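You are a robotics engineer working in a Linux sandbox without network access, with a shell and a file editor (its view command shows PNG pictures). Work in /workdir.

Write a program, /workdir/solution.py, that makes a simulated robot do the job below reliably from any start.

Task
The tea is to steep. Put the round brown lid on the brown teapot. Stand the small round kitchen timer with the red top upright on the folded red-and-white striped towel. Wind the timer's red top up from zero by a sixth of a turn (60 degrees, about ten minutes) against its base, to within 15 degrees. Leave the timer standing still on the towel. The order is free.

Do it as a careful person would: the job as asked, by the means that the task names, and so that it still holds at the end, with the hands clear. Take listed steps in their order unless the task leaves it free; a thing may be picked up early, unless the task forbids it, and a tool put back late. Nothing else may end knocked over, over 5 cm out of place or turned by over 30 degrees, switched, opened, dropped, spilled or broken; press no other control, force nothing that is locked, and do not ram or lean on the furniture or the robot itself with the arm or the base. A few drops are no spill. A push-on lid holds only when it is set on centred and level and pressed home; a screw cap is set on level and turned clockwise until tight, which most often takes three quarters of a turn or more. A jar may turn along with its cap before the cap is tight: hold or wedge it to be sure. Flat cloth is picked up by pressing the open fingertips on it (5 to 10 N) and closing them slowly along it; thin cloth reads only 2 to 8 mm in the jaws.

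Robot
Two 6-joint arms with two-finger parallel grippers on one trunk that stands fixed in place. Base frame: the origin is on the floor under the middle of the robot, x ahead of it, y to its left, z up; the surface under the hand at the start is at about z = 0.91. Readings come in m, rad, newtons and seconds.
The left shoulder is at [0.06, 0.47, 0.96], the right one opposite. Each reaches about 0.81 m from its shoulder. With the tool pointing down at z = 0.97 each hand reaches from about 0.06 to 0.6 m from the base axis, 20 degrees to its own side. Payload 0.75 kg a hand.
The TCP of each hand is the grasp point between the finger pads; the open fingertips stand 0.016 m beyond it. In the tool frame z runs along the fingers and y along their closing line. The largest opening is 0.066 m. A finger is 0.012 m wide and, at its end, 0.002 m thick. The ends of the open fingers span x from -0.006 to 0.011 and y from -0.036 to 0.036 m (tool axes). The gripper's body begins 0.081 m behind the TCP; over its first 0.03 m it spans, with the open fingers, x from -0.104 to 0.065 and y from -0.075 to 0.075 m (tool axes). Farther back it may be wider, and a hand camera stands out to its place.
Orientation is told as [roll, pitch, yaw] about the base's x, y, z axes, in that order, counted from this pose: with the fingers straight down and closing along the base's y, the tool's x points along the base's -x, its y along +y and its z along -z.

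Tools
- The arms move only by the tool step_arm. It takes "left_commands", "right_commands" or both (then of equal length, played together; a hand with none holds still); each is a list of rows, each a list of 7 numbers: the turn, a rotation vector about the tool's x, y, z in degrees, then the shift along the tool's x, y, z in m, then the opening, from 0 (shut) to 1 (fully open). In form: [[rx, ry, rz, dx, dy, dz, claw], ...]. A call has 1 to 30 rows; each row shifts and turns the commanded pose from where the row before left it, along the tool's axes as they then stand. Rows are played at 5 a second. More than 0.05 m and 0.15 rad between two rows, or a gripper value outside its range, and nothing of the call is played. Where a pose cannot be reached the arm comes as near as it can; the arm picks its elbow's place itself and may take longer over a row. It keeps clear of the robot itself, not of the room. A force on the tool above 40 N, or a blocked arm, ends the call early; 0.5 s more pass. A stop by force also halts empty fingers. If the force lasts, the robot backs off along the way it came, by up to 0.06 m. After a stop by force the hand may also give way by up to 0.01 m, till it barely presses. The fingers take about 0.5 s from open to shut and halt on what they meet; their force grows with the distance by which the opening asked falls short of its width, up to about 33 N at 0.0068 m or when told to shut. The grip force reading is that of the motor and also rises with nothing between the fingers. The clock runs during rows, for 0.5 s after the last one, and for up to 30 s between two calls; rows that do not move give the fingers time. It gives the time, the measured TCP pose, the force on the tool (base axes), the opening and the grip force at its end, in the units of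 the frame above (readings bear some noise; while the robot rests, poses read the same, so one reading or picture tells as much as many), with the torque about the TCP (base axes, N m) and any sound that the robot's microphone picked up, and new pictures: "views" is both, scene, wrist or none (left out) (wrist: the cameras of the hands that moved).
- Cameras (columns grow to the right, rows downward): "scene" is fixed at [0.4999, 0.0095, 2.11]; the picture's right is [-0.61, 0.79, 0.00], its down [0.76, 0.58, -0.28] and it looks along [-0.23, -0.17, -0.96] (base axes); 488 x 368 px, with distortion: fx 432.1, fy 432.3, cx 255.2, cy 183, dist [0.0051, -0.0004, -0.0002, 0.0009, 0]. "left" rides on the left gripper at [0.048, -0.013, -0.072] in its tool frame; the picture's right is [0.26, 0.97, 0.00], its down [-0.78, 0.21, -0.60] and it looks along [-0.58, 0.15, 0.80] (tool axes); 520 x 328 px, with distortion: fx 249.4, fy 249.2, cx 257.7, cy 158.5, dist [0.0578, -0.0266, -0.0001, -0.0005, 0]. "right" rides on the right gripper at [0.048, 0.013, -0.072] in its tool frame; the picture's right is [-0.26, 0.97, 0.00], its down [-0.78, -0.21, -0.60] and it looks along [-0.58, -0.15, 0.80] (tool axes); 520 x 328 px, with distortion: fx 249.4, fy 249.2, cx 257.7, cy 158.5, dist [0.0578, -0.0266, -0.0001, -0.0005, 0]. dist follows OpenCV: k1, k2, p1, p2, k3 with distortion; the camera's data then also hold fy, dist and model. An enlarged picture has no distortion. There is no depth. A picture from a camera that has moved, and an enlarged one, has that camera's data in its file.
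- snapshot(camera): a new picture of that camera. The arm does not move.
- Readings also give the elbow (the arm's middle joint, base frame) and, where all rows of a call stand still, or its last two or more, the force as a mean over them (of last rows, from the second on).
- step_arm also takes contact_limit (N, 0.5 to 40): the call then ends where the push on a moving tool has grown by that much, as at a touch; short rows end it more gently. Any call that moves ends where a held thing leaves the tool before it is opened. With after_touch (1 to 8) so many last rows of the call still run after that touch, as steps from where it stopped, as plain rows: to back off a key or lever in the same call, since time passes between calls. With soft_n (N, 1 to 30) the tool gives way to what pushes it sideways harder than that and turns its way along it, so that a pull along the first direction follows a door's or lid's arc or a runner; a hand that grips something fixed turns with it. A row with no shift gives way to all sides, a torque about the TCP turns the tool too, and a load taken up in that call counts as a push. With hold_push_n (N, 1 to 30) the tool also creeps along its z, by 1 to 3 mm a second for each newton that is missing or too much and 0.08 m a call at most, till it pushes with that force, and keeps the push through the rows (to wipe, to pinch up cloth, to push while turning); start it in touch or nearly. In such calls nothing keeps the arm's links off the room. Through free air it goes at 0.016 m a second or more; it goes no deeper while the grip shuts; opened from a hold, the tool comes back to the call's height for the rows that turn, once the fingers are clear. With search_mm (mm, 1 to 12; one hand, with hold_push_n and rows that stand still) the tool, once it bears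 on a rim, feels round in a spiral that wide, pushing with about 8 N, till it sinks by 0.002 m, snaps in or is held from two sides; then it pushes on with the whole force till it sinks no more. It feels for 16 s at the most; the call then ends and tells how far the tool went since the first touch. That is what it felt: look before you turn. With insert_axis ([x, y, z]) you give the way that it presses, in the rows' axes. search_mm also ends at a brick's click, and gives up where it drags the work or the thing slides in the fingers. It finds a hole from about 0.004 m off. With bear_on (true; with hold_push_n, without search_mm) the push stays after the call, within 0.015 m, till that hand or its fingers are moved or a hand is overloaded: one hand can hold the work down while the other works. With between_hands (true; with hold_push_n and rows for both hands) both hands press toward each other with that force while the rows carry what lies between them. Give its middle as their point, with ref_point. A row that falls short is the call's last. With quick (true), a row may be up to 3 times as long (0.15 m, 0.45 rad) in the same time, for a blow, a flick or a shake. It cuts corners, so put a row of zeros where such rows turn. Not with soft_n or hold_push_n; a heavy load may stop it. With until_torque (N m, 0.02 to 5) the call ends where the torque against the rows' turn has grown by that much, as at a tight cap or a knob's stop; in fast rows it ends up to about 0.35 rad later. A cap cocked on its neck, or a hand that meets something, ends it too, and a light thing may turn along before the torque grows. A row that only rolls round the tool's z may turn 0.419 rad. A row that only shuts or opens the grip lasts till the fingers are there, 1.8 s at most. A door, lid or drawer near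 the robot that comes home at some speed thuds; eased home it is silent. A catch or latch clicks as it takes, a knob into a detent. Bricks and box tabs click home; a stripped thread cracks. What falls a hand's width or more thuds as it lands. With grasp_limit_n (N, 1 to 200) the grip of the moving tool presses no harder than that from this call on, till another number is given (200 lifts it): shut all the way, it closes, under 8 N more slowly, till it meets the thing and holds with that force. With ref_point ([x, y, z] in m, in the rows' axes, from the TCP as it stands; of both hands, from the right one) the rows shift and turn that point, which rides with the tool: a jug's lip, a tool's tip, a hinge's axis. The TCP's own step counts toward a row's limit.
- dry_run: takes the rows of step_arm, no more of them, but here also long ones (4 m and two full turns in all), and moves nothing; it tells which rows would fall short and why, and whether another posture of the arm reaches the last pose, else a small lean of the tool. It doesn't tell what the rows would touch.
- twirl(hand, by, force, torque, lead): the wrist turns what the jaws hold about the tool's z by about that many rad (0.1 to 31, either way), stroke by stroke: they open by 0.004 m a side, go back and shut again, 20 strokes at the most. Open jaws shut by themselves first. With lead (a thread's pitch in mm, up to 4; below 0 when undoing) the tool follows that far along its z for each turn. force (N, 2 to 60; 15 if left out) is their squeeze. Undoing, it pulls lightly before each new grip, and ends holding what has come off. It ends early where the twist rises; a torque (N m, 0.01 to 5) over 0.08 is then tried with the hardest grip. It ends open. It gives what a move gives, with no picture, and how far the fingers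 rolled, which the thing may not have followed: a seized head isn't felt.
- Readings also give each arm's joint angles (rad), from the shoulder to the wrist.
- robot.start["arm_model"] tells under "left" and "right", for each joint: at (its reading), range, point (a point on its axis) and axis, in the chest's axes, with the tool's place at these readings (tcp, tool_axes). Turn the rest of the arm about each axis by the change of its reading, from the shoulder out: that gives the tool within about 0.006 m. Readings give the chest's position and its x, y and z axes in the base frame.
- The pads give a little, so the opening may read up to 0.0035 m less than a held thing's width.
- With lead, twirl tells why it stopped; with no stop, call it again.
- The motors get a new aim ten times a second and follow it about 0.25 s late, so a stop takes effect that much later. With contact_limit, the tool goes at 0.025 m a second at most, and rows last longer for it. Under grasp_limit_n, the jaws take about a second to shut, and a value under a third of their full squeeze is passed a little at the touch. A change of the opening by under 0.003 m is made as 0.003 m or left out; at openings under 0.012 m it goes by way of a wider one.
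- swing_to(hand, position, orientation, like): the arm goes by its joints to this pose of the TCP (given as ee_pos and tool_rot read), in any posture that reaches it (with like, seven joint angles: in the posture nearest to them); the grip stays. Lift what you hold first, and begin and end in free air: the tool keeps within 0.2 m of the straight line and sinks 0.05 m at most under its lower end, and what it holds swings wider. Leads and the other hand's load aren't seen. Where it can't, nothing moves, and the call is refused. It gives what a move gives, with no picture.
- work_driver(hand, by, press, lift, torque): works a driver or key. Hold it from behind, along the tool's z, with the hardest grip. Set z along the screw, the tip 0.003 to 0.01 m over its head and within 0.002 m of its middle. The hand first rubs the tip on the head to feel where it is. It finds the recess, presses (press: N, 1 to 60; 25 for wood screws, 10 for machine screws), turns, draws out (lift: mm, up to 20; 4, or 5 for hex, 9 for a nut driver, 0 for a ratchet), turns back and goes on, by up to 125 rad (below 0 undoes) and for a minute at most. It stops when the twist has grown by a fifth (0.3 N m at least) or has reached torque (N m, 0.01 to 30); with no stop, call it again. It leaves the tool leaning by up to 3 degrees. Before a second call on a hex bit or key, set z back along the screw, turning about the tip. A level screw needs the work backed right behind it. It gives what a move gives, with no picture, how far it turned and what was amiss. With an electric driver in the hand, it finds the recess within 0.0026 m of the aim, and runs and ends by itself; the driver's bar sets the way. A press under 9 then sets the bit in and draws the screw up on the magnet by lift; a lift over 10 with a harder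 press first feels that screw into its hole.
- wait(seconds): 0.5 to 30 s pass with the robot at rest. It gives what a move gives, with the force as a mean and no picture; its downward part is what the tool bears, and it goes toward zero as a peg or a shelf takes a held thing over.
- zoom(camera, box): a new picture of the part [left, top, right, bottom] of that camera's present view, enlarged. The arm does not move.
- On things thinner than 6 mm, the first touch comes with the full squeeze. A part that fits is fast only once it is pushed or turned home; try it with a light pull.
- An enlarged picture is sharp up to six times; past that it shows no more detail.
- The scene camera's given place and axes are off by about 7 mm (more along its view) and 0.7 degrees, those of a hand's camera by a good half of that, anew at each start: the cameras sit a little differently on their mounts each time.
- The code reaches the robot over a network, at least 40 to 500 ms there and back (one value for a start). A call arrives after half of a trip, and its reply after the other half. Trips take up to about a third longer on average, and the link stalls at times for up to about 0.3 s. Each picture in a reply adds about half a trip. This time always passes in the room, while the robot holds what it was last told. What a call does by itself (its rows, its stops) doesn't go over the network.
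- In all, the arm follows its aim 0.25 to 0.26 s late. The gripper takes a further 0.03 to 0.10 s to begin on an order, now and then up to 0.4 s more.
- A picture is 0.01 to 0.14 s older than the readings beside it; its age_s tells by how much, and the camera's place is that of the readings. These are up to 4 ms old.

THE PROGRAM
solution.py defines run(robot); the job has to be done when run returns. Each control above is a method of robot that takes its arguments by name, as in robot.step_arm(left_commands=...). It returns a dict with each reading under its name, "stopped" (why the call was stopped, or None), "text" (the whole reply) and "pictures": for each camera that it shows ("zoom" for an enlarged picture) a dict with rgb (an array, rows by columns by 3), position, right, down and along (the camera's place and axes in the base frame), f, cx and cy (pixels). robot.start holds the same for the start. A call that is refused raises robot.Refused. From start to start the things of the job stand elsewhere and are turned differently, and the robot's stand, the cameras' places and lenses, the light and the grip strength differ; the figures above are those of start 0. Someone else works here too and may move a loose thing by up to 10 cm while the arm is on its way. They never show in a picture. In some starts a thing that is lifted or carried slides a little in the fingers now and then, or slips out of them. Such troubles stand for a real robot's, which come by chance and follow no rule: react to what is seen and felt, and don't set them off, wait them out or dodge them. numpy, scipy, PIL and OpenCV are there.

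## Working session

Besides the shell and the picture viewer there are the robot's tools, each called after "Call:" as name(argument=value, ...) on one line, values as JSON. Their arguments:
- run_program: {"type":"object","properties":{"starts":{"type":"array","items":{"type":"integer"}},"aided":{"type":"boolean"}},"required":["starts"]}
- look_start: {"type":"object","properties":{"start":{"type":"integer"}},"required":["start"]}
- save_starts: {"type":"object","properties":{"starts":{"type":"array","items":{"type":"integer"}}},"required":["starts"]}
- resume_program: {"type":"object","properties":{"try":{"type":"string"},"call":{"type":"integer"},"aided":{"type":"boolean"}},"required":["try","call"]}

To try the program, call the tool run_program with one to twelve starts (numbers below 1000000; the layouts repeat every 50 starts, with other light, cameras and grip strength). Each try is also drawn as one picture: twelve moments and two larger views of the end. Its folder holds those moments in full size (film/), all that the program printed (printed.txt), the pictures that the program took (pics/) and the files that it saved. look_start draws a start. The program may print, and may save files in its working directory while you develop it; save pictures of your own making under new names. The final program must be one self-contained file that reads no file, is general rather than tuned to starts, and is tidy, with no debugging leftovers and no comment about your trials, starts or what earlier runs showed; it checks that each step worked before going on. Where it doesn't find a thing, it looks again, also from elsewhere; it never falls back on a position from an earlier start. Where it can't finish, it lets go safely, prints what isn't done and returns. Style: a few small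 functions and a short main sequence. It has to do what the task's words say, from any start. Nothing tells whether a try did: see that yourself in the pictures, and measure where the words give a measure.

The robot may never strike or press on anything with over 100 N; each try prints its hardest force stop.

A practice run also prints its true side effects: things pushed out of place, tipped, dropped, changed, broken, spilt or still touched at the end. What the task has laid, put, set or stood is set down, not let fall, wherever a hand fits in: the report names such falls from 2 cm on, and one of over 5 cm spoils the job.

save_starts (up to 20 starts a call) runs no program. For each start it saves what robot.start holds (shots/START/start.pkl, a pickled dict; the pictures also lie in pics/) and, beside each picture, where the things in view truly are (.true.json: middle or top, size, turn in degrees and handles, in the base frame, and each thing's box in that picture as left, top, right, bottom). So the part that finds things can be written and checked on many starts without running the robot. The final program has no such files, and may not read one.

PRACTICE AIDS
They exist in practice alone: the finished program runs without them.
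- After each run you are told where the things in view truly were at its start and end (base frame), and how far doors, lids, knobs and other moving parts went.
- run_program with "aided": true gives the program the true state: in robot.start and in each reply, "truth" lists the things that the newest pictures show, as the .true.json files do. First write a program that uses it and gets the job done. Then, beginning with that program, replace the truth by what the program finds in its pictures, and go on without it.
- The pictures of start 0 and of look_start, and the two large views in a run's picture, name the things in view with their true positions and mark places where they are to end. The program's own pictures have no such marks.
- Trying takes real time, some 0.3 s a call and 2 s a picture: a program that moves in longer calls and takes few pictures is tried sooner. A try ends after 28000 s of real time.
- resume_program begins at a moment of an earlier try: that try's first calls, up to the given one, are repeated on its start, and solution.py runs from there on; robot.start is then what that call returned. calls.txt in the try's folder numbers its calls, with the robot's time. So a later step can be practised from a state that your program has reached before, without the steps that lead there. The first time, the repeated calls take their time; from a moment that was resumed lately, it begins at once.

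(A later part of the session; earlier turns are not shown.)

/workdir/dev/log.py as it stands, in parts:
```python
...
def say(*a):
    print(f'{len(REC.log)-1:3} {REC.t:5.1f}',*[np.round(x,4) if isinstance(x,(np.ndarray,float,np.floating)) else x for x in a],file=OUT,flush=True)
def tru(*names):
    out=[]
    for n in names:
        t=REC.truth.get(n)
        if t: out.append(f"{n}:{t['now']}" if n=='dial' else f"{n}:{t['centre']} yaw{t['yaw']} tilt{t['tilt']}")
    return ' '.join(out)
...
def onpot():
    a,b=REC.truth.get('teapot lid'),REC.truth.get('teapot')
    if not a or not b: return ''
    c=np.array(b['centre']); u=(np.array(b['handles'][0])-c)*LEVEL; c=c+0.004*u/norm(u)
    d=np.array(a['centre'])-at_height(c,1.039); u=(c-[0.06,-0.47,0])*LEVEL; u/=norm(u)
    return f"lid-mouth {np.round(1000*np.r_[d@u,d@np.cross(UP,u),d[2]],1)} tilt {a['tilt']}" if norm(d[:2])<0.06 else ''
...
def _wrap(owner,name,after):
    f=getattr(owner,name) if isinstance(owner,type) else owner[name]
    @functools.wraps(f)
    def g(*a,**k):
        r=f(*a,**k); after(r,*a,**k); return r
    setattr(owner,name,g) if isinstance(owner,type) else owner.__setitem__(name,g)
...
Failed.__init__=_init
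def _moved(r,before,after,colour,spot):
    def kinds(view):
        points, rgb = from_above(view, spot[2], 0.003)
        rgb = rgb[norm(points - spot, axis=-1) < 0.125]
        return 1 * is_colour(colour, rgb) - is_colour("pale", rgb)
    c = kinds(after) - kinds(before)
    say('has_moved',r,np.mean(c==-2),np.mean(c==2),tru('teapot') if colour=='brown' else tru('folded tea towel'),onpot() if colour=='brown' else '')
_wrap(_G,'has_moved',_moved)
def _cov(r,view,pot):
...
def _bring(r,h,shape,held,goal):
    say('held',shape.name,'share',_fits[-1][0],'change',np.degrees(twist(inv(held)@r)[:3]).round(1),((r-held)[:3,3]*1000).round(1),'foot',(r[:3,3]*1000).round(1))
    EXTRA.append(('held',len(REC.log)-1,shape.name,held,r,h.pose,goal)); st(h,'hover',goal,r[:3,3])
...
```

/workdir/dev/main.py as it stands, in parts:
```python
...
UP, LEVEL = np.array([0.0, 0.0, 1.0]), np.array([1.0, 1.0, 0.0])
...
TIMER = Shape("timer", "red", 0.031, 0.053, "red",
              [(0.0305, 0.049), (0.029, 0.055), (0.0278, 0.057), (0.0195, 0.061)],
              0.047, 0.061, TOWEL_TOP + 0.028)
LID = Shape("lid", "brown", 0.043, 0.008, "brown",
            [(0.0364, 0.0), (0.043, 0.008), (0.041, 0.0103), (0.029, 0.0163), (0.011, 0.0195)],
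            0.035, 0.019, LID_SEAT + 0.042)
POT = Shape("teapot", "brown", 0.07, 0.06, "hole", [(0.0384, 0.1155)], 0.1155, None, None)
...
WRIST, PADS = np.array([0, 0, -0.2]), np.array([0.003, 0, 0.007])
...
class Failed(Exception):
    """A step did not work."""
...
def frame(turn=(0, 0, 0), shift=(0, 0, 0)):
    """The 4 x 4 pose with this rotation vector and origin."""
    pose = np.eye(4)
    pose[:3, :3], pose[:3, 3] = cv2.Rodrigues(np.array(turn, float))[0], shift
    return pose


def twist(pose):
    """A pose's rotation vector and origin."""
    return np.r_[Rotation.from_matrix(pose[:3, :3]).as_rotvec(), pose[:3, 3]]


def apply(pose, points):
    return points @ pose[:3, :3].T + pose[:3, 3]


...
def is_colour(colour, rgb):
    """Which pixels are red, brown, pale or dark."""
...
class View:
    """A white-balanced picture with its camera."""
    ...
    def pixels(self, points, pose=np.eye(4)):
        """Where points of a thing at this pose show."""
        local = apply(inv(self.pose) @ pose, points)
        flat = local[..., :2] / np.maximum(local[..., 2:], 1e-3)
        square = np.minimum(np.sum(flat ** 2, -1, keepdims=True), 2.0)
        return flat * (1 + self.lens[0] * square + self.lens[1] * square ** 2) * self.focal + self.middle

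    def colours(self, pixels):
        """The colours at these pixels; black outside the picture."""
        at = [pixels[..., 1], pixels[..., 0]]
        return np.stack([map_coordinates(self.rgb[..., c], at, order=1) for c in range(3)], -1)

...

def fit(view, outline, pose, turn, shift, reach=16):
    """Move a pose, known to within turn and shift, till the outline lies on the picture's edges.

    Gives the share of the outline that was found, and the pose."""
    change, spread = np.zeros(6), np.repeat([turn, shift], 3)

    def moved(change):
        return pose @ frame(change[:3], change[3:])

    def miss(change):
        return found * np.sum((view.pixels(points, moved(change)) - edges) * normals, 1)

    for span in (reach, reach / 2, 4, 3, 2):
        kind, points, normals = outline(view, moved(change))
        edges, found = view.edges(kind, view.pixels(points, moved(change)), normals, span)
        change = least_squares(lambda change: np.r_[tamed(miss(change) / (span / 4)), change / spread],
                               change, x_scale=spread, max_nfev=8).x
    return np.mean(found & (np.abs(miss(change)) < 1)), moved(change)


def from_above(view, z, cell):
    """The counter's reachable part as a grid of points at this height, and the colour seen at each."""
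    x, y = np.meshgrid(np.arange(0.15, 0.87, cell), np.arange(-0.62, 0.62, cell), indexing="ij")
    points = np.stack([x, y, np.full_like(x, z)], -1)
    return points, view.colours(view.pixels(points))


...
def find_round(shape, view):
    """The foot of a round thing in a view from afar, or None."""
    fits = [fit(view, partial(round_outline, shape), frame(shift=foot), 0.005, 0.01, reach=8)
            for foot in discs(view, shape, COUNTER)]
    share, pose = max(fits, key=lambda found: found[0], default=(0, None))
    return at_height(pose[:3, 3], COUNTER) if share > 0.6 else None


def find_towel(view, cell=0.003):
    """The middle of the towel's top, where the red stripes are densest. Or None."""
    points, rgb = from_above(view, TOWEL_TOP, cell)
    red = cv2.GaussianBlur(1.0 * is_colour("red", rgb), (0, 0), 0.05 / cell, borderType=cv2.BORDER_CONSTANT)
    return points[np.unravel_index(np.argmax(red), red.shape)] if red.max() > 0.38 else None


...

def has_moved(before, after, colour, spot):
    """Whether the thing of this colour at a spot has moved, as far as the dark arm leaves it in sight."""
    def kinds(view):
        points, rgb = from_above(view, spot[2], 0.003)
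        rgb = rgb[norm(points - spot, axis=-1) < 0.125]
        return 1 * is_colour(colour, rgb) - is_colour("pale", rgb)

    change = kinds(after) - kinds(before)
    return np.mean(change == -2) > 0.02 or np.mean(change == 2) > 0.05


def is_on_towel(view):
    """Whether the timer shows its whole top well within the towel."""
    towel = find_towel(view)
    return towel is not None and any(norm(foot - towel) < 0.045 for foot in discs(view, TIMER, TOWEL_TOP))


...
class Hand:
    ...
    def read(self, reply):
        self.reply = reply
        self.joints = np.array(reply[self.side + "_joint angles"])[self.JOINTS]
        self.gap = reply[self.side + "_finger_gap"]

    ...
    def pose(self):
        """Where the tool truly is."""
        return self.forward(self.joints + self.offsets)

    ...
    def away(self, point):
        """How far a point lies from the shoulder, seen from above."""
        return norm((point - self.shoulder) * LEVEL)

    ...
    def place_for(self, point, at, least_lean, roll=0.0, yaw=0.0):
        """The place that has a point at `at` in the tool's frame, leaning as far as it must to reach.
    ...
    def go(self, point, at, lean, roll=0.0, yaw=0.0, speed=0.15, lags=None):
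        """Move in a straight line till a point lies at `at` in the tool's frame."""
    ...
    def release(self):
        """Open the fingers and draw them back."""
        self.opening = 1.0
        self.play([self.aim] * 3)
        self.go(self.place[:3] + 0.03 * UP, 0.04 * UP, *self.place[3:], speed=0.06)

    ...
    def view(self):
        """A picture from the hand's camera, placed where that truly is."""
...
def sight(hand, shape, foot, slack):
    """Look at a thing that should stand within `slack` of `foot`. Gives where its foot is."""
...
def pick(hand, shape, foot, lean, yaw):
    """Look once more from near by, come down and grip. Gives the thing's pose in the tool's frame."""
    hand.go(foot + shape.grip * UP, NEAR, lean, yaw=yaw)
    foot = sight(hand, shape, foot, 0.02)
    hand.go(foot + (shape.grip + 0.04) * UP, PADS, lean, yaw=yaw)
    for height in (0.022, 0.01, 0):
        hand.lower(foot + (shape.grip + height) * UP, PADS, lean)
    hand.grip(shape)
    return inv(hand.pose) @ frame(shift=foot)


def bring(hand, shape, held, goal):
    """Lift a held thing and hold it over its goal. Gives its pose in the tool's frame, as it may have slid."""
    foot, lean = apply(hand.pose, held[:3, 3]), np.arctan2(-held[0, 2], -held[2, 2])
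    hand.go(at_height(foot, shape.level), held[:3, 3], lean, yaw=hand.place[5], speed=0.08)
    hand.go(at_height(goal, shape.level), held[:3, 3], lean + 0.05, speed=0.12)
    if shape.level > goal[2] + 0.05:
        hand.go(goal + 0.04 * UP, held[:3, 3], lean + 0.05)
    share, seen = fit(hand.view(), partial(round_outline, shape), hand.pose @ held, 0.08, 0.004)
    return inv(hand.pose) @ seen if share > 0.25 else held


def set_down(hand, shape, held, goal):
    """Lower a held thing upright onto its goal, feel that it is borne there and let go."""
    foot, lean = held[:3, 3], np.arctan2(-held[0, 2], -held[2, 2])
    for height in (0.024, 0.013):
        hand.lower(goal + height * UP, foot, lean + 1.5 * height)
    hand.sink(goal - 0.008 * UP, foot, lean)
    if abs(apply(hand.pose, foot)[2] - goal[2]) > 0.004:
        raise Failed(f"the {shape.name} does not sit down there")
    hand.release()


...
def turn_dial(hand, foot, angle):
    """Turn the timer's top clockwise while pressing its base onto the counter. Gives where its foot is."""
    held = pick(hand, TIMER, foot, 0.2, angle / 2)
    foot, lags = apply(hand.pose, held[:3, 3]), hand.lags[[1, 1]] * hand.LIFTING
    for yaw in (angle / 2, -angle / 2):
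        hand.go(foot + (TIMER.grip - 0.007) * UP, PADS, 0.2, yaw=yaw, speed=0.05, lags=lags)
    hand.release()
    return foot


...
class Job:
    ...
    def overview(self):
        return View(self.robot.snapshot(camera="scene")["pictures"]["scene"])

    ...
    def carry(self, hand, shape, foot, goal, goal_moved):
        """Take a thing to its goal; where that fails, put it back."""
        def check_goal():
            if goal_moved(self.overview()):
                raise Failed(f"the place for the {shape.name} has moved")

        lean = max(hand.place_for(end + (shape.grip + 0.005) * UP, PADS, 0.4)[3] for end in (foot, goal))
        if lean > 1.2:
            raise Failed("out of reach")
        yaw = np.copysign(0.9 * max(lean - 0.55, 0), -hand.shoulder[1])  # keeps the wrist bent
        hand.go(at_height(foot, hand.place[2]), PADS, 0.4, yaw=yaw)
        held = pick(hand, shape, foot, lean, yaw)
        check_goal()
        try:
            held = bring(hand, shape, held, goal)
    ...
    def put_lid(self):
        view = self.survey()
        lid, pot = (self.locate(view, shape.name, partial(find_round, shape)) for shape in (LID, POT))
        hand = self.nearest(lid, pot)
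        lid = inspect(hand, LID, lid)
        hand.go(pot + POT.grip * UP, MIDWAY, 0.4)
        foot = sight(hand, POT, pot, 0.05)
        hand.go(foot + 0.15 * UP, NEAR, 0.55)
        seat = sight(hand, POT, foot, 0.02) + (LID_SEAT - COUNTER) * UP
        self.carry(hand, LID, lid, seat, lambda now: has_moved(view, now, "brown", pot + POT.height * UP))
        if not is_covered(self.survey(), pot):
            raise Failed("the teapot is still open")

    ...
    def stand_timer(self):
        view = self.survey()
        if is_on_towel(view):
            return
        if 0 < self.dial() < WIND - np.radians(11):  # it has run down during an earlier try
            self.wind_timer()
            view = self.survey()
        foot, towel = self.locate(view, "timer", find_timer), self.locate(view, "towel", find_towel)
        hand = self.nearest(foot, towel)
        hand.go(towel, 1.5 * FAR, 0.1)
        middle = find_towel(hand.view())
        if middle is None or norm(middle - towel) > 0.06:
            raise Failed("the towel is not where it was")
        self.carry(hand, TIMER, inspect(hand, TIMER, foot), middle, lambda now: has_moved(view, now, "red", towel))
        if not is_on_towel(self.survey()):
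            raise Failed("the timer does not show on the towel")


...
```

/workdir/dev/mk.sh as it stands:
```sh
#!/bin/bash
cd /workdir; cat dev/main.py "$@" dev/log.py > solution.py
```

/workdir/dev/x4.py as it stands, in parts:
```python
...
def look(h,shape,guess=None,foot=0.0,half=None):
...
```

View /workdir/dev/m1.png

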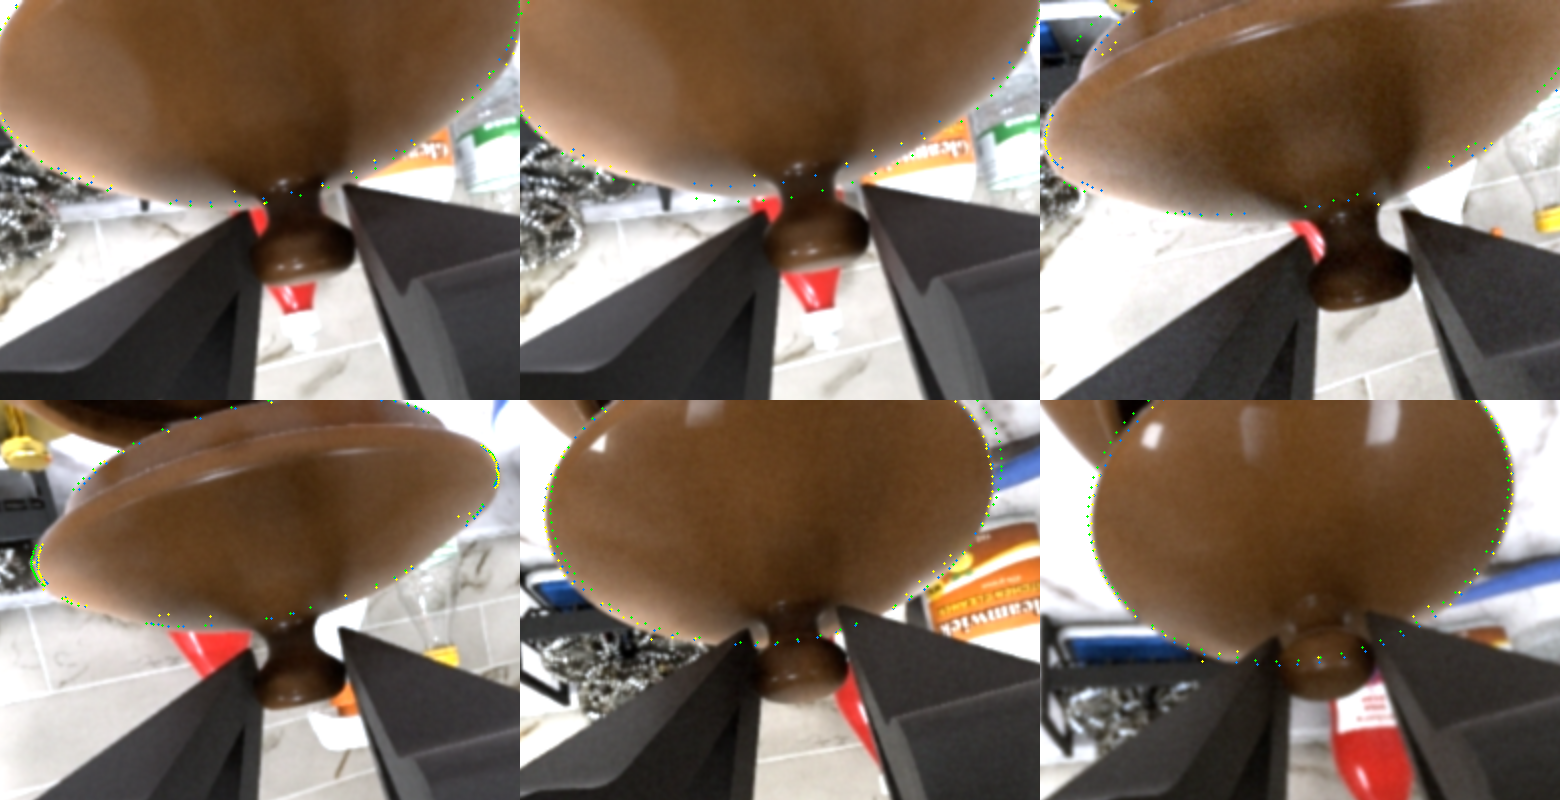

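```bash
cd /workdir && cat > dev/t_moved3.py <<'EOF'
import pickle,sys,glob,numpy as np
sys.path.insert(0,'dev')
from main import *
from scipy.ndimage import binary_opening
for run in sorted(glob.glob(sys.argv[1])):
    log,ex=pickle.load(open(f'{run}/log.pkl','rb'))
    lines=[l.split() for l in open(f'{run}/out.txt')]; seen=set()
    for n,l in enumerate(lines):
        if l[2]=='located' and l[3] in('towel','teapot'):
            i=int(l[0]); base=View(log[i][2]['pictures']['scene']); colour='red' if l[3]=='towel' else 'brown'
            spot=find_towel(base) if colour=='red' else find_round(POT,base)+0.06*UP
        if l[2]=='has_moved' and lines[n-1][2]=='hover' and colour not in seen:
            seen.add(colour)
            v=View(log[int(l[0])][2]['pictures']['scene']); hd=[e for e in ex if e[0]=='held' and e[1]==int(l[0])-1][0]
            load=(hd[5]@hd[3])[:3,3]+0.03*UP
            points,old=from_above(base,spot[2],0.003); new=from_above(v,spot[2],0.003)[1]
            px=v.pixels(points); 
            near=(norm(points-spot,axis=-1)<0.17)
            free=norm(px-v.pixels(load),axis=-1)>0.07*v.focal[0]/norm(load-v.pose[:3,3])
            kind=lambda rgb:1*is_colour(colour,rgb)-is_colour('pale',rgb)
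            area=lambda m:m.sum()*0.09
            arm=np.abs(new-old).max(-1)>35
            r=[]
            for a in np.arange(0,6.28,0.4):
                sh=base.colours(base.pixels(points-0.06*np.array([np.cos(a),np.sin(a),0])))
                inside=norm(points-0.06*np.array([np.cos(a),np.sin(a),0])-spot,axis=-1)<0.135
                r.append(area((kind(sh)-kind(old)==2)&~arm&near&free&inside))
            c=kind(new)-kind(old)
            print(run[5:],l[0],colour,'cm2 unmoved %.1f (unmasked %.1f)'%(area((c==2)&near&free),area((c==2)&near)),'moved',np.sort(r)[[0,1,2,4,8]].round())
EOF
python3 dev/t_moved3.py 'runs/01[34]*'; grep -l "teapot" runs/01[12]*/out.txt; grep -h "teapot:" runs/012_start*/out.txt | sed 's/.*\(teapot:[^y]*\).*/\1/' | uniq
```

```text
013_start0 27 brown cm2 unmoved 0.0 (unmasked 0.1) moved [ 3.  4. 16. 22. 39.]
013_start0 173 red cm2 unmoved 1.7 (unmasked 7.2) moved [11. 14. 19. 27. 30.]
013_start10 25 brown cm2 unmoved 0.2 (unmasked 0.2) moved [15. 19. 20. 28. 44.]
013_start10 99 red cm2 unmoved 0.0 (unmasked 9.0) moved [ 0.  3. 13. 33. 56.]
013_start16 26 brown cm2 unmoved 0.0 (unmasked 0.0) moved [ 8. 11. 15. 29. 45.]
013_start16 112 red cm2 unmoved 0.2 (unmasked 14.6) moved [ 7.  7. 21. 39. 72.]
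013_start21 24 brown cm2 unmoved 0.0 (unmasked 0.0) moved [13. 15. 18. 27. 62.]
013_start21 88 red cm2 unmoved 0.1 (unmasked 10.4) moved [ 8. 13. 16. 30. 66.]
013_start22 24 brown cm2 unmoved 0.0 (unmasked 0.0) moved [20. 22. 27. 38. 48.]
013_start22 91 red cm2 unmoved 0.1 (unmasked 3.6) moved [ 7.  7. 20. 34. 64.]
013_start7 38 brown cm2 unmoved 0.1 (unmasked 10.7) moved [ 2.  3.  5. 23. 36.]
014_start1 26 brown cm2 unmoved 0.0 (unmasked 0.0) moved [25. 28. 29. 32. 42.]
014_start1 105 red cm2 unmoved 5.3 (unmasked 10.7) moved [16. 25. 26. 44. 62.]
014_start10 31 brown cm2 unmoved 0.0 (unmasked 0.0) moved [13. 18. 19. 27. 44.]
014_start10 84 red cm2 unmoved 0.2 (unmasked 8.7) moved [ 0.  4.  5. 26. 49.]
014_start16 33 brown cm2 unmoved 0.0 (unmasked 0.5) moved [11. 14. 16. 29. 46.]
014_start16 187 red cm2 unmoved 0.2 (unmasked 17.0) moved [ 4.  8. 19. 39. 71.]
014_start28 24 brown cm2 unmoved 0.3 (unmasked 0.4) moved [ 9. 14. 16. 23. 47.]
014_start28 86 red cm2 unmoved 0.2 (unmasked 21.6) moved [ 6. 17. 23. 44. 68.]
014_start36 25 brown cm2 unmoved 0.0 (unmasked 4.0) moved [18. 19. 22. 24. 41.]
014_start36 86 red cm2 unmoved 0.1 (unmasked 10.8) moved [ 8. 10. 21. 36. 61.]
014_start7 26 brown cm2 unmoved 0.3 (unmasked 14.4) moved [ 0.  5.  6. 21. 39.]
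014_start7 121 red cm2 unmoved 1.3 (unmasked 17.0) moved [14. 16. 26. 39. 47.]
runs/011_start22/out.txt
runs/011_start5/out.txt
runs/012_start22/out.txt
runs/012_start38/out.txt
runs/012_start5/out.txt
teapot:[0.667, -0.056, 0.969] 
teapot:[0.634, -0.134, 0.969] 
teapot:[0.67, -0.144, 0.969] 
teapot:[0.62, -0.194, 0.969] 
```

```bash
cd /workdir && cat > dev/t_held2.py <<'EOF'
import pickle,sys,glob,numpy as np,cv2,re
sys.path.insert(0,'dev')
import main
from main import *
src=open('dev/main.py').read(); a=src.index('def fit('); b=src.index('def from_above')
exec(src[a:b].replace('np.repeat([turn, shift], 3)','np.r_[np.ones(3)*turn,np.ones(3)*shift]').replace('def fit(','def fit2('))
for run in sorted(glob.glob(sys.argv[1])):
    log,ex=pickle.load(open(f'{run}/log.pkl','rb'))
    for hd in ex:
        if hd[0]!='held' or hd[6][2]<0.92: continue
        i=hd[1]; e=[e for e in ex if e[0]=='view' and e[1]==i][0]
        v=View(log[i][2]['pictures'][e[4]],e[2]); shape=LID if hd[2]=='lid' else TIMER
        held=hd[3]; y=held[1,:3]; held=held@frame((np.arctan2(y[1],y[0])-np.pi/2)*UP); P=hd[5]@held
        o=partial(round_outline,shape); out=[]
        for turn,shift in ((0.003,0.0003),((0.01,0.06,0.01),(0.003,0.0007,0.005)),(0.08,0.004)):
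            s,Q=fit2(v,o,P,turn,shift); t=twist(inv(P)@Q)
            out.append('%.2f r%5.1f%5.1f t%5.1f%5.1f%5.1f'%(s,*np.degrees(t[:2]),*1000*t[3:]))
        print(f'{run[5:]:12}{i:4} {hd[2]:5}',' | '.join(out))
EOF
python3 dev/t_held2.py 'runs/01[34]*'
```

```text
013_start0    26 lid   0.42 r -0.1  0.0 t  0.3 -0.5  0.8 | 0.41 r -0.1  0.1 t  0.4 -0.5  0.9 | 0.42 r -0.1  0.0 t  0.4 -0.5  0.9
013_start0   172 timer 0.84 r -0.1  0.3 t  0.1  0.8  0.1 | 0.84 r -0.0  0.9 t -0.6  0.9  0.1 | 0.84 r  0.0  0.9 t -0.6  0.9  0.1
013_start10   24 lid   0.56 r  0.2  0.1 t  1.2  0.6  0.0 | 0.54 r  0.5 -0.1 t  1.3  0.7  0.1 | 0.54 r  0.5 -0.1 t  1.3  0.7  0.1
013_start10   98 timer 0.65 r  0.1 -0.0 t -0.3  0.2 -0.8 | 0.65 r  0.1  0.2 t -0.5  0.3 -0.9 | 0.65 r  0.1  0.3 t -0.5  0.2 -0.9
013_start10  127 timer 0.61 r  0.2  0.2 t  0.5 -0.2 -0.6 | 0.62 r  0.3  0.3 t  0.5 -0.2 -0.6 | 0.62 r  0.3  0.2 t  0.6 -0.2 -0.6
013_start10  156 timer 0.59 r  0.1 -0.0 t -0.6  0.5 -0.9 | 0.61 r  0.0  0.4 t -1.0  0.4 -1.0 | 0.60 r  0.1  0.4 t -1.0  0.5 -1.0
013_start10  185 timer 0.62 r  0.1  0.1 t -0.1 -0.0  0.1 | 0.61 r  0.2  0.2 t -0.2  0.1  0.1 | 0.60 r  0.3  0.2 t -0.3  0.1  0.1
013_start16   25 lid   0.31 r -0.1 -0.1 t -0.6 -1.4  0.5 | 0.29 r -1.0  1.7 t -1.8 -0.9  0.1 | 0.29 r -1.4  1.7 t -2.4 -0.4  0.3
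013_start16  111 timer 0.04 r  0.1 -0.1 t -0.3 -0.2 -0.2 | 0.66 r -0.3  1.0 t -0.9 -0.2 -7.4 | 0.66 r -0.5  1.1 t -1.0 -0.4 -7.5
013_start16  140 timer 0.71 r  0.1  0.0 t -0.3 -0.0 -0.7 | 0.70 r  0.0  0.4 t -0.8 -0.1 -0.7 | 0.71 r  0.0  0.4 t -0.8 -0.1 -0.7
013_start16  172 timer 0.70 r  0.2  0.1 t -0.0 -0.3 -1.1 | 0.72 r  0.1  0.5 t -0.3 -0.4 -1.3 | 0.72 r  0.0  0.5 t -0.3 -0.4 -1.3
013_start16  201 timer 0.06 r  0.2 -0.3 t -0.9 -0.6 -0.5 | 0.70 r -0.3  2.2 t -1.8 -0.1 -6.6 | 0.70 r -0.4  2.1 t -1.7 -0.2 -6.6
013_start16  232 timer 0.70 r -0.1 -0.0 t -0.4  0.2 -0.6 | 0.70 r -0.1  0.3 t -0.8  0.1 -0.6 | 0.70 r -0.1  0.4 t -0.9  0.1 -0.7
013_start21   23 lid   0.36 r -0.0  0.0 t  0.9  0.3  0.9 | 0.38 r  0.2  0.2 t  1.1  0.2  1.2 | 0.38 r  0.0 -0.1 t  1.0  0.3  1.1
013_start21   87 timer 0.70 r -0.3  0.1 t -0.2  0.7 -0.1 | 0.71 r -0.2  0.6 t -1.2  0.8  0.2 | 0.71 r  0.1  0.7 t -1.4  1.1  0.3
013_start21  116 timer 0.72 r  0.1  0.2 t -0.2 -0.1 -0.4 | 0.75 r  0.2  0.6 t -0.9 -0.0 -0.3 | 0.72 r  0.2  0.6 t -0.8 -0.1 -0.4
013_start21  146 timer 0.79 r -0.4  0.2 t  0.1  0.9 -0.1 | 0.76 r -0.5  0.4 t -0.1  0.8 -0.1 | 0.75 r -0.5  0.4 t -0.2  0.8 -0.1
013_start21  175 timer 0.72 r -0.1  0.3 t  0.3  0.0  0.3 | 0.74 r -0.1  0.6 t -0.0 -0.0  0.3 | 0.71 r -0.1  0.6 t -0.0  0.0  0.3
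013_start21  204 timer 0.71 r -0.3  0.4 t  1.0  0.9  0.7 | 0.75 r -0.5  0.3 t  1.2  0.7  0.5 | 0.71 r -0.2  0.3 t  1.0  1.0  0.7
013_start22   23 lid   0.46 r -0.1  0.0 t  0.9  0.6  0.1 | 0.55 r  0.2  2.3 t  0.6  0.7 -0.9 | 0.55 r  0.1  2.2 t  0.7  0.6 -0.9
013_start22   90 timer 0.76 r -0.1  0.2 t  0.1  1.2 -0.7 | 0.78 r  0.0  0.4 t -0.1  1.3 -0.7 | 0.75 r  0.2  0.3 t -0.0  1.5 -0.7
013_start7    37 lid   0.45 r  0.0 -0.1 t  0.3 -1.0  0.2 | 0.44 r -0.2 -1.1 t  0.6 -1.0  0.3 | 0.44 r -0.3 -1.4 t  0.6 -1.0  0.4
014_start1    25 lid   0.49 r  0.2  0.2 t  0.3  0.8  0.6 | 0.59 r  0.8  0.9 t  0.1  0.9  0.7 | 0.57 r  1.0  0.7 t  0.1  0.9  0.7
014_start1   104 timer 0.71 r  0.2  0.3 t  0.1 -0.5 -0.2 | 0.71 r  0.4  0.7 t -0.5 -0.4 -0.2 | 0.70 r  0.4  0.7 t -0.5 -0.3 -0.2
014_start10   30 lid   0.57 r  0.1 -0.1 t  0.9  0.4 -0.0 | 0.56 r  0.1 -0.6 t  1.2  0.4  0.1 | 0.57 r  0.2 -0.4 t  1.1  0.4  0.1
014_start10   83 timer 0.65 r  0.3  0.0 t -0.0 -0.8 -0.2 | 0.65 r  0.3  0.2 t -0.1 -0.8 -0.2 | 0.66 r  0.1  0.3 t -0.2 -1.0 -0.4
014_start16   32 lid   0.34 r  0.1 -0.1 t -0.0  0.7 -0.2 | 0.35 r -0.9  1.0 t -0.9  1.2 -0.9 | 0.40 r -2.0  1.2 t -3.1  2.7  0.0
014_start16   92 lid   0.31 r -0.1  0.1 t  0.0  0.3  0.3 | 0.35 r -0.8  1.3 t -1.2  0.9  0.2 | 0.35 r -1.8  1.6 t -2.6  1.8  0.5
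014_start16  128 lid   0.26 r  0.2 -0.2 t -0.6  0.5 -1.0 | 0.30 r -0.1  1.4 t -1.6  0.9 -1.8 | 0.33 r -2.0  2.8 t -5.1  3.2 -1.1
014_start16  186 timer 0.59 r -0.1  0.2 t  0.1  0.1 -0.3 | 0.59 r -0.2  0.7 t -0.5 -0.1 -0.5 | 0.59 r -0.3  0.7 t -0.5 -0.1 -0.5
014_start28   23 lid   0.49 r  0.3 -0.0 t  1.0  2.3  0.6 | 0.49 r  0.5 -0.2 t  1.1  2.4  0.7 | 0.46 r  0.5 -0.4 t  1.1  2.4  0.8
014_start28   85 timer 0.80 r -0.0  0.2 t  0.1  0.1 -0.0 | 0.79 r -0.0  0.6 t -0.3  0.1  0.0 | 0.79 r  0.0  0.6 t -0.4  0.1  0.1
014_start36   24 lid   0.46 r -0.0  0.0 t  0.2  0.5  1.1 | 0.50 r -0.2  0.0 t  0.3  0.5  1.6 | 0.50 r -0.0  0.5 t  0.1  0.5  1.5
014_start36   85 timer 0.80 r -0.1 -0.0 t -0.5  0.7  0.1 | 0.76 r  0.0  0.4 t -1.1  0.8  0.2 | 0.78 r  0.1  0.4 t -1.2  0.8  0.2
014_start7    25 lid   0.53 r  0.2  0.1 t  0.7 -1.6  0.4 | 0.54 r  0.7  0.4 t  0.6 -1.5  0.3 | 0.53 r  0.8  0.5 t  0.6 -1.5  0.4
014_start7   120 timer 0.69 r -0.0  0.4 t  0.1  0.5 -0.9 | 0.76 r  0.2  1.4 t -1.0  0.7 -1.1 | 0.75 r  0.2  1.5 t -1.0  0.8 -1.1
014_start7   155 timer 0.74 r  0.0  0.5 t  0.2  0.6  0.5 | 0.72 r  0.1  1.2 t -0.7  0.8  0.5 | 0.72 r  0.2  1.2 t -0.7  0.8  0.5
014_start7   189 timer 0.76 r  0.0  0.3 t  0.2 -0.0  0.8 | 0.80 r  0.0  0.7 t -0.2  0.0  0.8 | 0.81 r  0.0  0.7 t -0.2  0.0  0.8
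014_start7   253 timer 0.72 r -0.0  0.4 t  0.3  1.0  0.7 | 0.76 r  0.3  0.8 t -0.1  1.4  0.5 | 0.75 r  0.4  0.9 t -0.1  1.4  0.4
014_start7   286 timer 0.75 r  0.2  0.3 t -0.1 -0.7 -1.0 | 0.75 r  0.2  1.1 t -1.0 -0.7 -1.1 | 0.74 r  0.2  1.1 t -1.0 -0.7 -1.1
```

```bash
cd /workdir && grep -n "teapot:" runs/012_start22/out.txt | cut -c1-170 | head -12; python3 - <<'EOF'
import glob,re
for f in sorted(glob.glob('/workdir/runs/01[34]*/out.txt')):
    L=open(f).read().split('\n'); out=[]; held=None
    for a,b in zip(L,L[1:]):
        if ' held ' in a: held=a.split()[3]
        if ' sink ' in a and ' go ' in b and held:
            out.append(held[0]+re.search(r'miss (\[[^]]*\])',a).group(1)); held=None
    print(f[14:-8],*out)
EOF
```

```text
7:  9  15.3 sight r teapot [0.95] raw [ 0.6683 -0.0704  0.9094] -> [ 0.6697 -0.069   0.9099] [0.4 0.4] offs [-0.  -0.1  0.2 -2.  -0.2 -3.7] teapot:[0.667, -0.056, 0.969] 
10: 11  17.6 sight r teapot [0.95] raw [ 0.6692 -0.0709  0.9112] -> [ 0.671  -0.0693  0.9107] [0.4 0.4] offs [-0.   0.1  0.  -2.1 -0.3 -3.5] teapot:[0.667, -0.056, 0.969]
27: 29  40.3    TRUE hover teapot lid:[0.664, -0.061, 1.078] yaw-41.0 tilt3 teapot:[0.634, -0.134, 0.969] yaw-93.0 tilt0 
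29: 31  41.9    TRUE low teapot:[0.634, -0.134, 0.969] yaw-93.0 tilt0 
33: 35  44.8    TRUE low teapot:[0.634, -0.134, 0.969] yaw-93.0 tilt0 
35: 38  47.2    TRUE pressed teapot:[0.634, -0.134, 0.969] yaw-93.0 tilt0 
37: 41  50.9    TRUE set teapot lid:[0.803, 0.021, 0.932] yaw-79.0 tilt138 teapot:[0.634, -0.134, 0.969] yaw-93.0 tilt0 
41: 49  59.7    TRUE end teapot lid:[0.803, 0.021, 0.932] yaw-79.0 tilt138 teapot:[0.634, -0.134, 0.969] yaw-93.0 tilt0 
013_start0 l[2.0 -2.5 8.3] t[3.3 0.4 8.6]
013_start10 l[2.5 -1.1 7.9] t[3.9 1.8 7.9] t[1.1 1.4 6.9] t[2.7 0.9 8.0] t[2.6 -2.0 7.4]
013_start16 l[1.5 0.3 6.6] t[2.3 1.4 7.0] t[3.3 0.5 7.4] t[1.8 -0.6 8.0] t[3.0 0.1 7.6] t[3.6 0.3 7.5]
013_start21 l[2.2 -0.2 9.5] t[3.5 -0.3 7.6] t[4.1 0.1 8.4] t[5.1 0.2 8.7] t[2.3 -1.5 8.3] t[1.5 -0.9 7.5]
013_start22 l[3.4 -0.1 7.0] t[0.8 1.2 5.7]
013_start7 l[2.1 0.0 8.3] t[2.1 1.1 9.0]
014_start1 l[0.4 1.3 8.0] t[2.0 -0.9 7.7]
014_start10 l[1.3 -0.2 8.0] t[1.1 -0.4 9.9]
014_start16 l[1.5 0.3 9.8] l[1.3 0.4 9.7] l[1.7 -0.2 8.7] t[2.1 1.7 9.0]
014_start28 l[1.6 -0.5 8.5] t[2.2 0.4 9.5]
014_start36 l[2.6 -0.3 9.7] t[2.1 -1.3 8.4]
014_start7 l[4.9 1.3 7.7] t[1.3 -1.6 7.2] t[2.7 0.6 8.5] t[0.4 -1.0 7.4] t[2.6 2.8 7.2] t[2.6 -1.9 7.1]
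```

```bash
cd /workdir && python3 - <<'EOF'
s=open('dev/main.py').read()
def rep(a,b,n=1):
    global s
    assert s.count(a)==n,(s.count(a),a)
    s=s.replace(a,b)
a=s.index('def has_moved'); b=s.index('def is_on_towel')
s=s[:a]+'''def has_moved(before, after, colour, spot, load, cell=0.003):
    """Whether the thing at a spot has moved: its colour shows where all was pale, away from the hand's load."""
    def kinds(rgb):
        return 1 * is_colour(colour, rgb) - is_colour("pale", rgb)

    (points, old), (_, new) = (from_above(view, spot[2], cell) for view in (before, after))
    watched = (norm(points - spot, axis=-1) < 0.17) & \\
        (norm(after.pixels(points) - after.pixels(load), axis=-1) > 0.065 * after.focal[0])
    return np.sum(kinds(new[watched]) - kinds(old[watched]) == 2) * cell ** 2 > 0.0008


'''+s[b:]
rep('''    foot = sight(hand, shape, foot, 0.02)
    hand.go(foot + (shape.grip + 0.04) * UP, PADS, lean, yaw=yaw)
''','''    foot = sight(hand, shape, foot, 0.02)
    lean = hand.place_for(foot + (shape.grip + 0.005) * UP, PADS, lean, yaw=yaw)[3]
    hand.go(foot + (shape.grip + 0.04) * UP, PADS, lean, yaw=yaw)
''')
rep('''    foot, lean = apply(hand.pose, held[:3, 3]), np.arctan2(-held[0, 2], -held[2, 2])
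''','''    foot, lean = apply(hand.pose, held[:3, 3]), upright_lean(held)
''')
rep('''    share, seen = fit(hand.view(), partial(round_outline, shape), hand.pose @ held, 0.08, 0.004)
    return inv(hand.pose) @ seen if share > 0.25 else held
''','''    look = partial(fit, hand.view(), partial(round_outline, shape), hand.pose @ held)
    firm, slid = look(0.003, 0.0003), look(0.08, 0.004)
    return inv(hand.pose) @ (slid if slid[0] > firm[0] + 0.15 else firm)[1]
''')
rep('''def bring(hand''','''def upright_lean(held):
    """The tool's lean at which a held thing is upright."""
    return np.arctan2(-held[0, 2], -held[2, 2])


def bring(hand''')
rep('''    """Lower a held thing upright onto its goal, feel that it is borne there and let go."""
    foot, lean = held[:3, 3], np.arctan2(-held[0, 2], -held[2, 2])
''','''    """Lower a held thing upright onto its goal and feel that it is borne there."""
    foot, lean = held[:3, 3], upright_lean(held)
''')
rep('''        raise Failed(f"the {shape.name} does not sit down there")
    hand.release()
''','''        raise Failed(f"the {shape.name} does not sit down there")
''')
rep('''    for yaw in (angle / 2, -angle / 2):
        hand.go(foot + (TIMER.grip - 0.007) * UP, PADS, 0.2, yaw=yaw, speed=0.05, lags=lags)
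''','''    press = 0.003 + 0.03 * hand.away(foot) ** 2  # the arm is the softer the farther it reaches
    for yaw in (angle / 2, -angle / 2):
        hand.go(foot - press * UP, held[:3, 3], upright_lean(held), yaw=yaw, speed=0.05, lags=lags)
''')
rep('''            if goal_moved(self.overview()):
''','''            if goal_moved(self.overview(), apply(hand.pose, held[:3, 3]) + 0.03 * UP):
''')
rep('''        check_goal()
        try:
            held = bring(hand, shape, held, goal)
            check_goal()
            set_down(hand, shape, held, goal)
        finally:
            if hand.holding:
                set_down(hand, shape, bring(hand, shape, held, foot), foot)
''','''        check_goal()
        try:
            held = bring(hand, shape, held, goal)
            check_goal()
            set_down(hand, shape, held, goal)
            check_goal()
        except Failed:
            if hand.holding:
                set_down(hand, shape, bring(hand, shape, held, foot), foot)
            raise
        hand.release()
''')
rep('''lambda now: has_moved(view, now, "brown", pot + POT.height * UP))''','''partial(has_moved, "brown", pot + POT.height * UP, view))''')
rep('''lambda now: has_moved(view, now, "red", towel))''','''partial(has_moved, "red", towel, view))''')
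rep('def has_moved(before, after, colour, spot, load, cell=0.003):','def has_moved(colour, spot, before, after, load, cell=0.003):')
open('dev/main.py','w').write(s)

s=open('dev/log.py').read()
a=s.index('def _moved'); b=s.index("_wrap(_G,'has_moved'")
s=s[:a]+'''def _moved(r,colour,spot,before,after,load):
    kinds=lambda rgb:1 * is_colour(colour, rgb) - is_colour("pale", rgb)
    (points, old), (_, new) = (from_above(view, spot[2], 0.003) for view in (before, after))
    watched = (norm(points - spot, axis=-1) < 0.17) & (norm(after.pixels(points) - after.pixels(load), axis=-1) > 0.065 * after.focal[0])
    say('has_moved',r,np.sum(kinds(new[watched]) - kinds(old[watched]) == 2)*0.09,tru('teapot') if colour=='brown' else tru('folded tea towel'),onpot() if colour=='brown' else '')
'''+s[b:]
s=s.replace("'share',_fits[-1][0],'change'","'share',_fits[-2][0],_fits[-1][0],'change'")
open('dev/log.py','w').write(s)
EOF
sed -n '/^def pick/,/^def read_dial/p;/^def turn_dial/,/^# ---/p' dev/main.py; dev/mk.sh
```

```text
def pick(hand, shape, foot, lean, yaw):
    """Look once more from near by, come down and grip. Gives the thing's pose in the tool's frame."""
    hand.go(foot + shape.grip * UP, NEAR, lean, yaw=yaw)
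    foot = sight(hand, shape, foot, 0.02)
    lean = hand.place_for(foot + (shape.grip + 0.005) * UP, PADS, lean, yaw=yaw)[3]
    hand.go(foot + (shape.grip + 0.04) * UP, PADS, lean, yaw=yaw)
    for height in (0.022, 0.01, 0):
        hand.lower(foot + (shape.grip + height) * UP, PADS, lean)
    hand.grip(shape)
    return inv(hand.pose) @ frame(shift=foot)


def upright_lean(held):
    """The tool's lean at which a held thing is upright."""
    return np.arctan2(-held[0, 2], -held[2, 2])


def bring(hand, shape, held, goal):
    """Lift a held thing and hold it over its goal. Gives its pose in the tool's frame, as it may have slid."""
    foot, lean = apply(hand.pose, held[:3, 3]), upright_lean(held)
    hand.go(at_height(foot, shape.level), held[:3, 3], lean, yaw=hand.place[5], speed=0.08)
    hand.go(at_height(goal, shape.level), held[:3, 3], lean + 0.05, speed=0.12)
    if shape.level > goal[2] + 0.05:
        hand.go(goal + 0.04 * UP, held[:3, 3], lean + 0.05)
    look = partial(fit, hand.view(), partial(round_outline, shape), hand.pose @ held)
    firm, slid = look(0.003, 0.0003), look(0.08, 0.004)
    return inv(hand.pose) @ (slid if slid[0] > firm[0] + 0.15 else firm)[1]


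def set_down(hand, shape, held, goal):
    """Lower a held thing upright onto its goal and feel that it is borne there."""
    foot, lean = held[:3, 3], upright_lean(held)
    for height in (0.024, 0.013):
        hand.lower(goal + height * UP, foot, lean + 1.5 * height)
    hand.sink(goal - 0.008 * UP, foot, lean)
    if abs(apply(hand.pose, foot)[2] - goal[2]) > 0.004:
        raise Failed(f"the {shape.name} does not sit down there")


def read_dial(hand, foot):
def turn_dial(hand, foot, angle):
    """Turn the timer's top clockwise while pressing its base onto the counter. Gives where its foot is."""
    held = pick(hand, TIMER, foot, 0.2, angle / 2)
    foot, lags = apply(hand.pose, held[:3, 3]), hand.lags[[1, 1]] * hand.LIFTING
    press = 0.003 + 0.03 * hand.away(foot) ** 2  # the arm is the softer the farther it reaches
    for yaw in (angle / 2, -angle / 2):
        hand.go(foot - press * UP, held[:3, 3], upright_lean(held), yaw=yaw, speed=0.05, lags=lags)
    hand.release()
    return foot


# ---------------------------------------------------------------- the job
```

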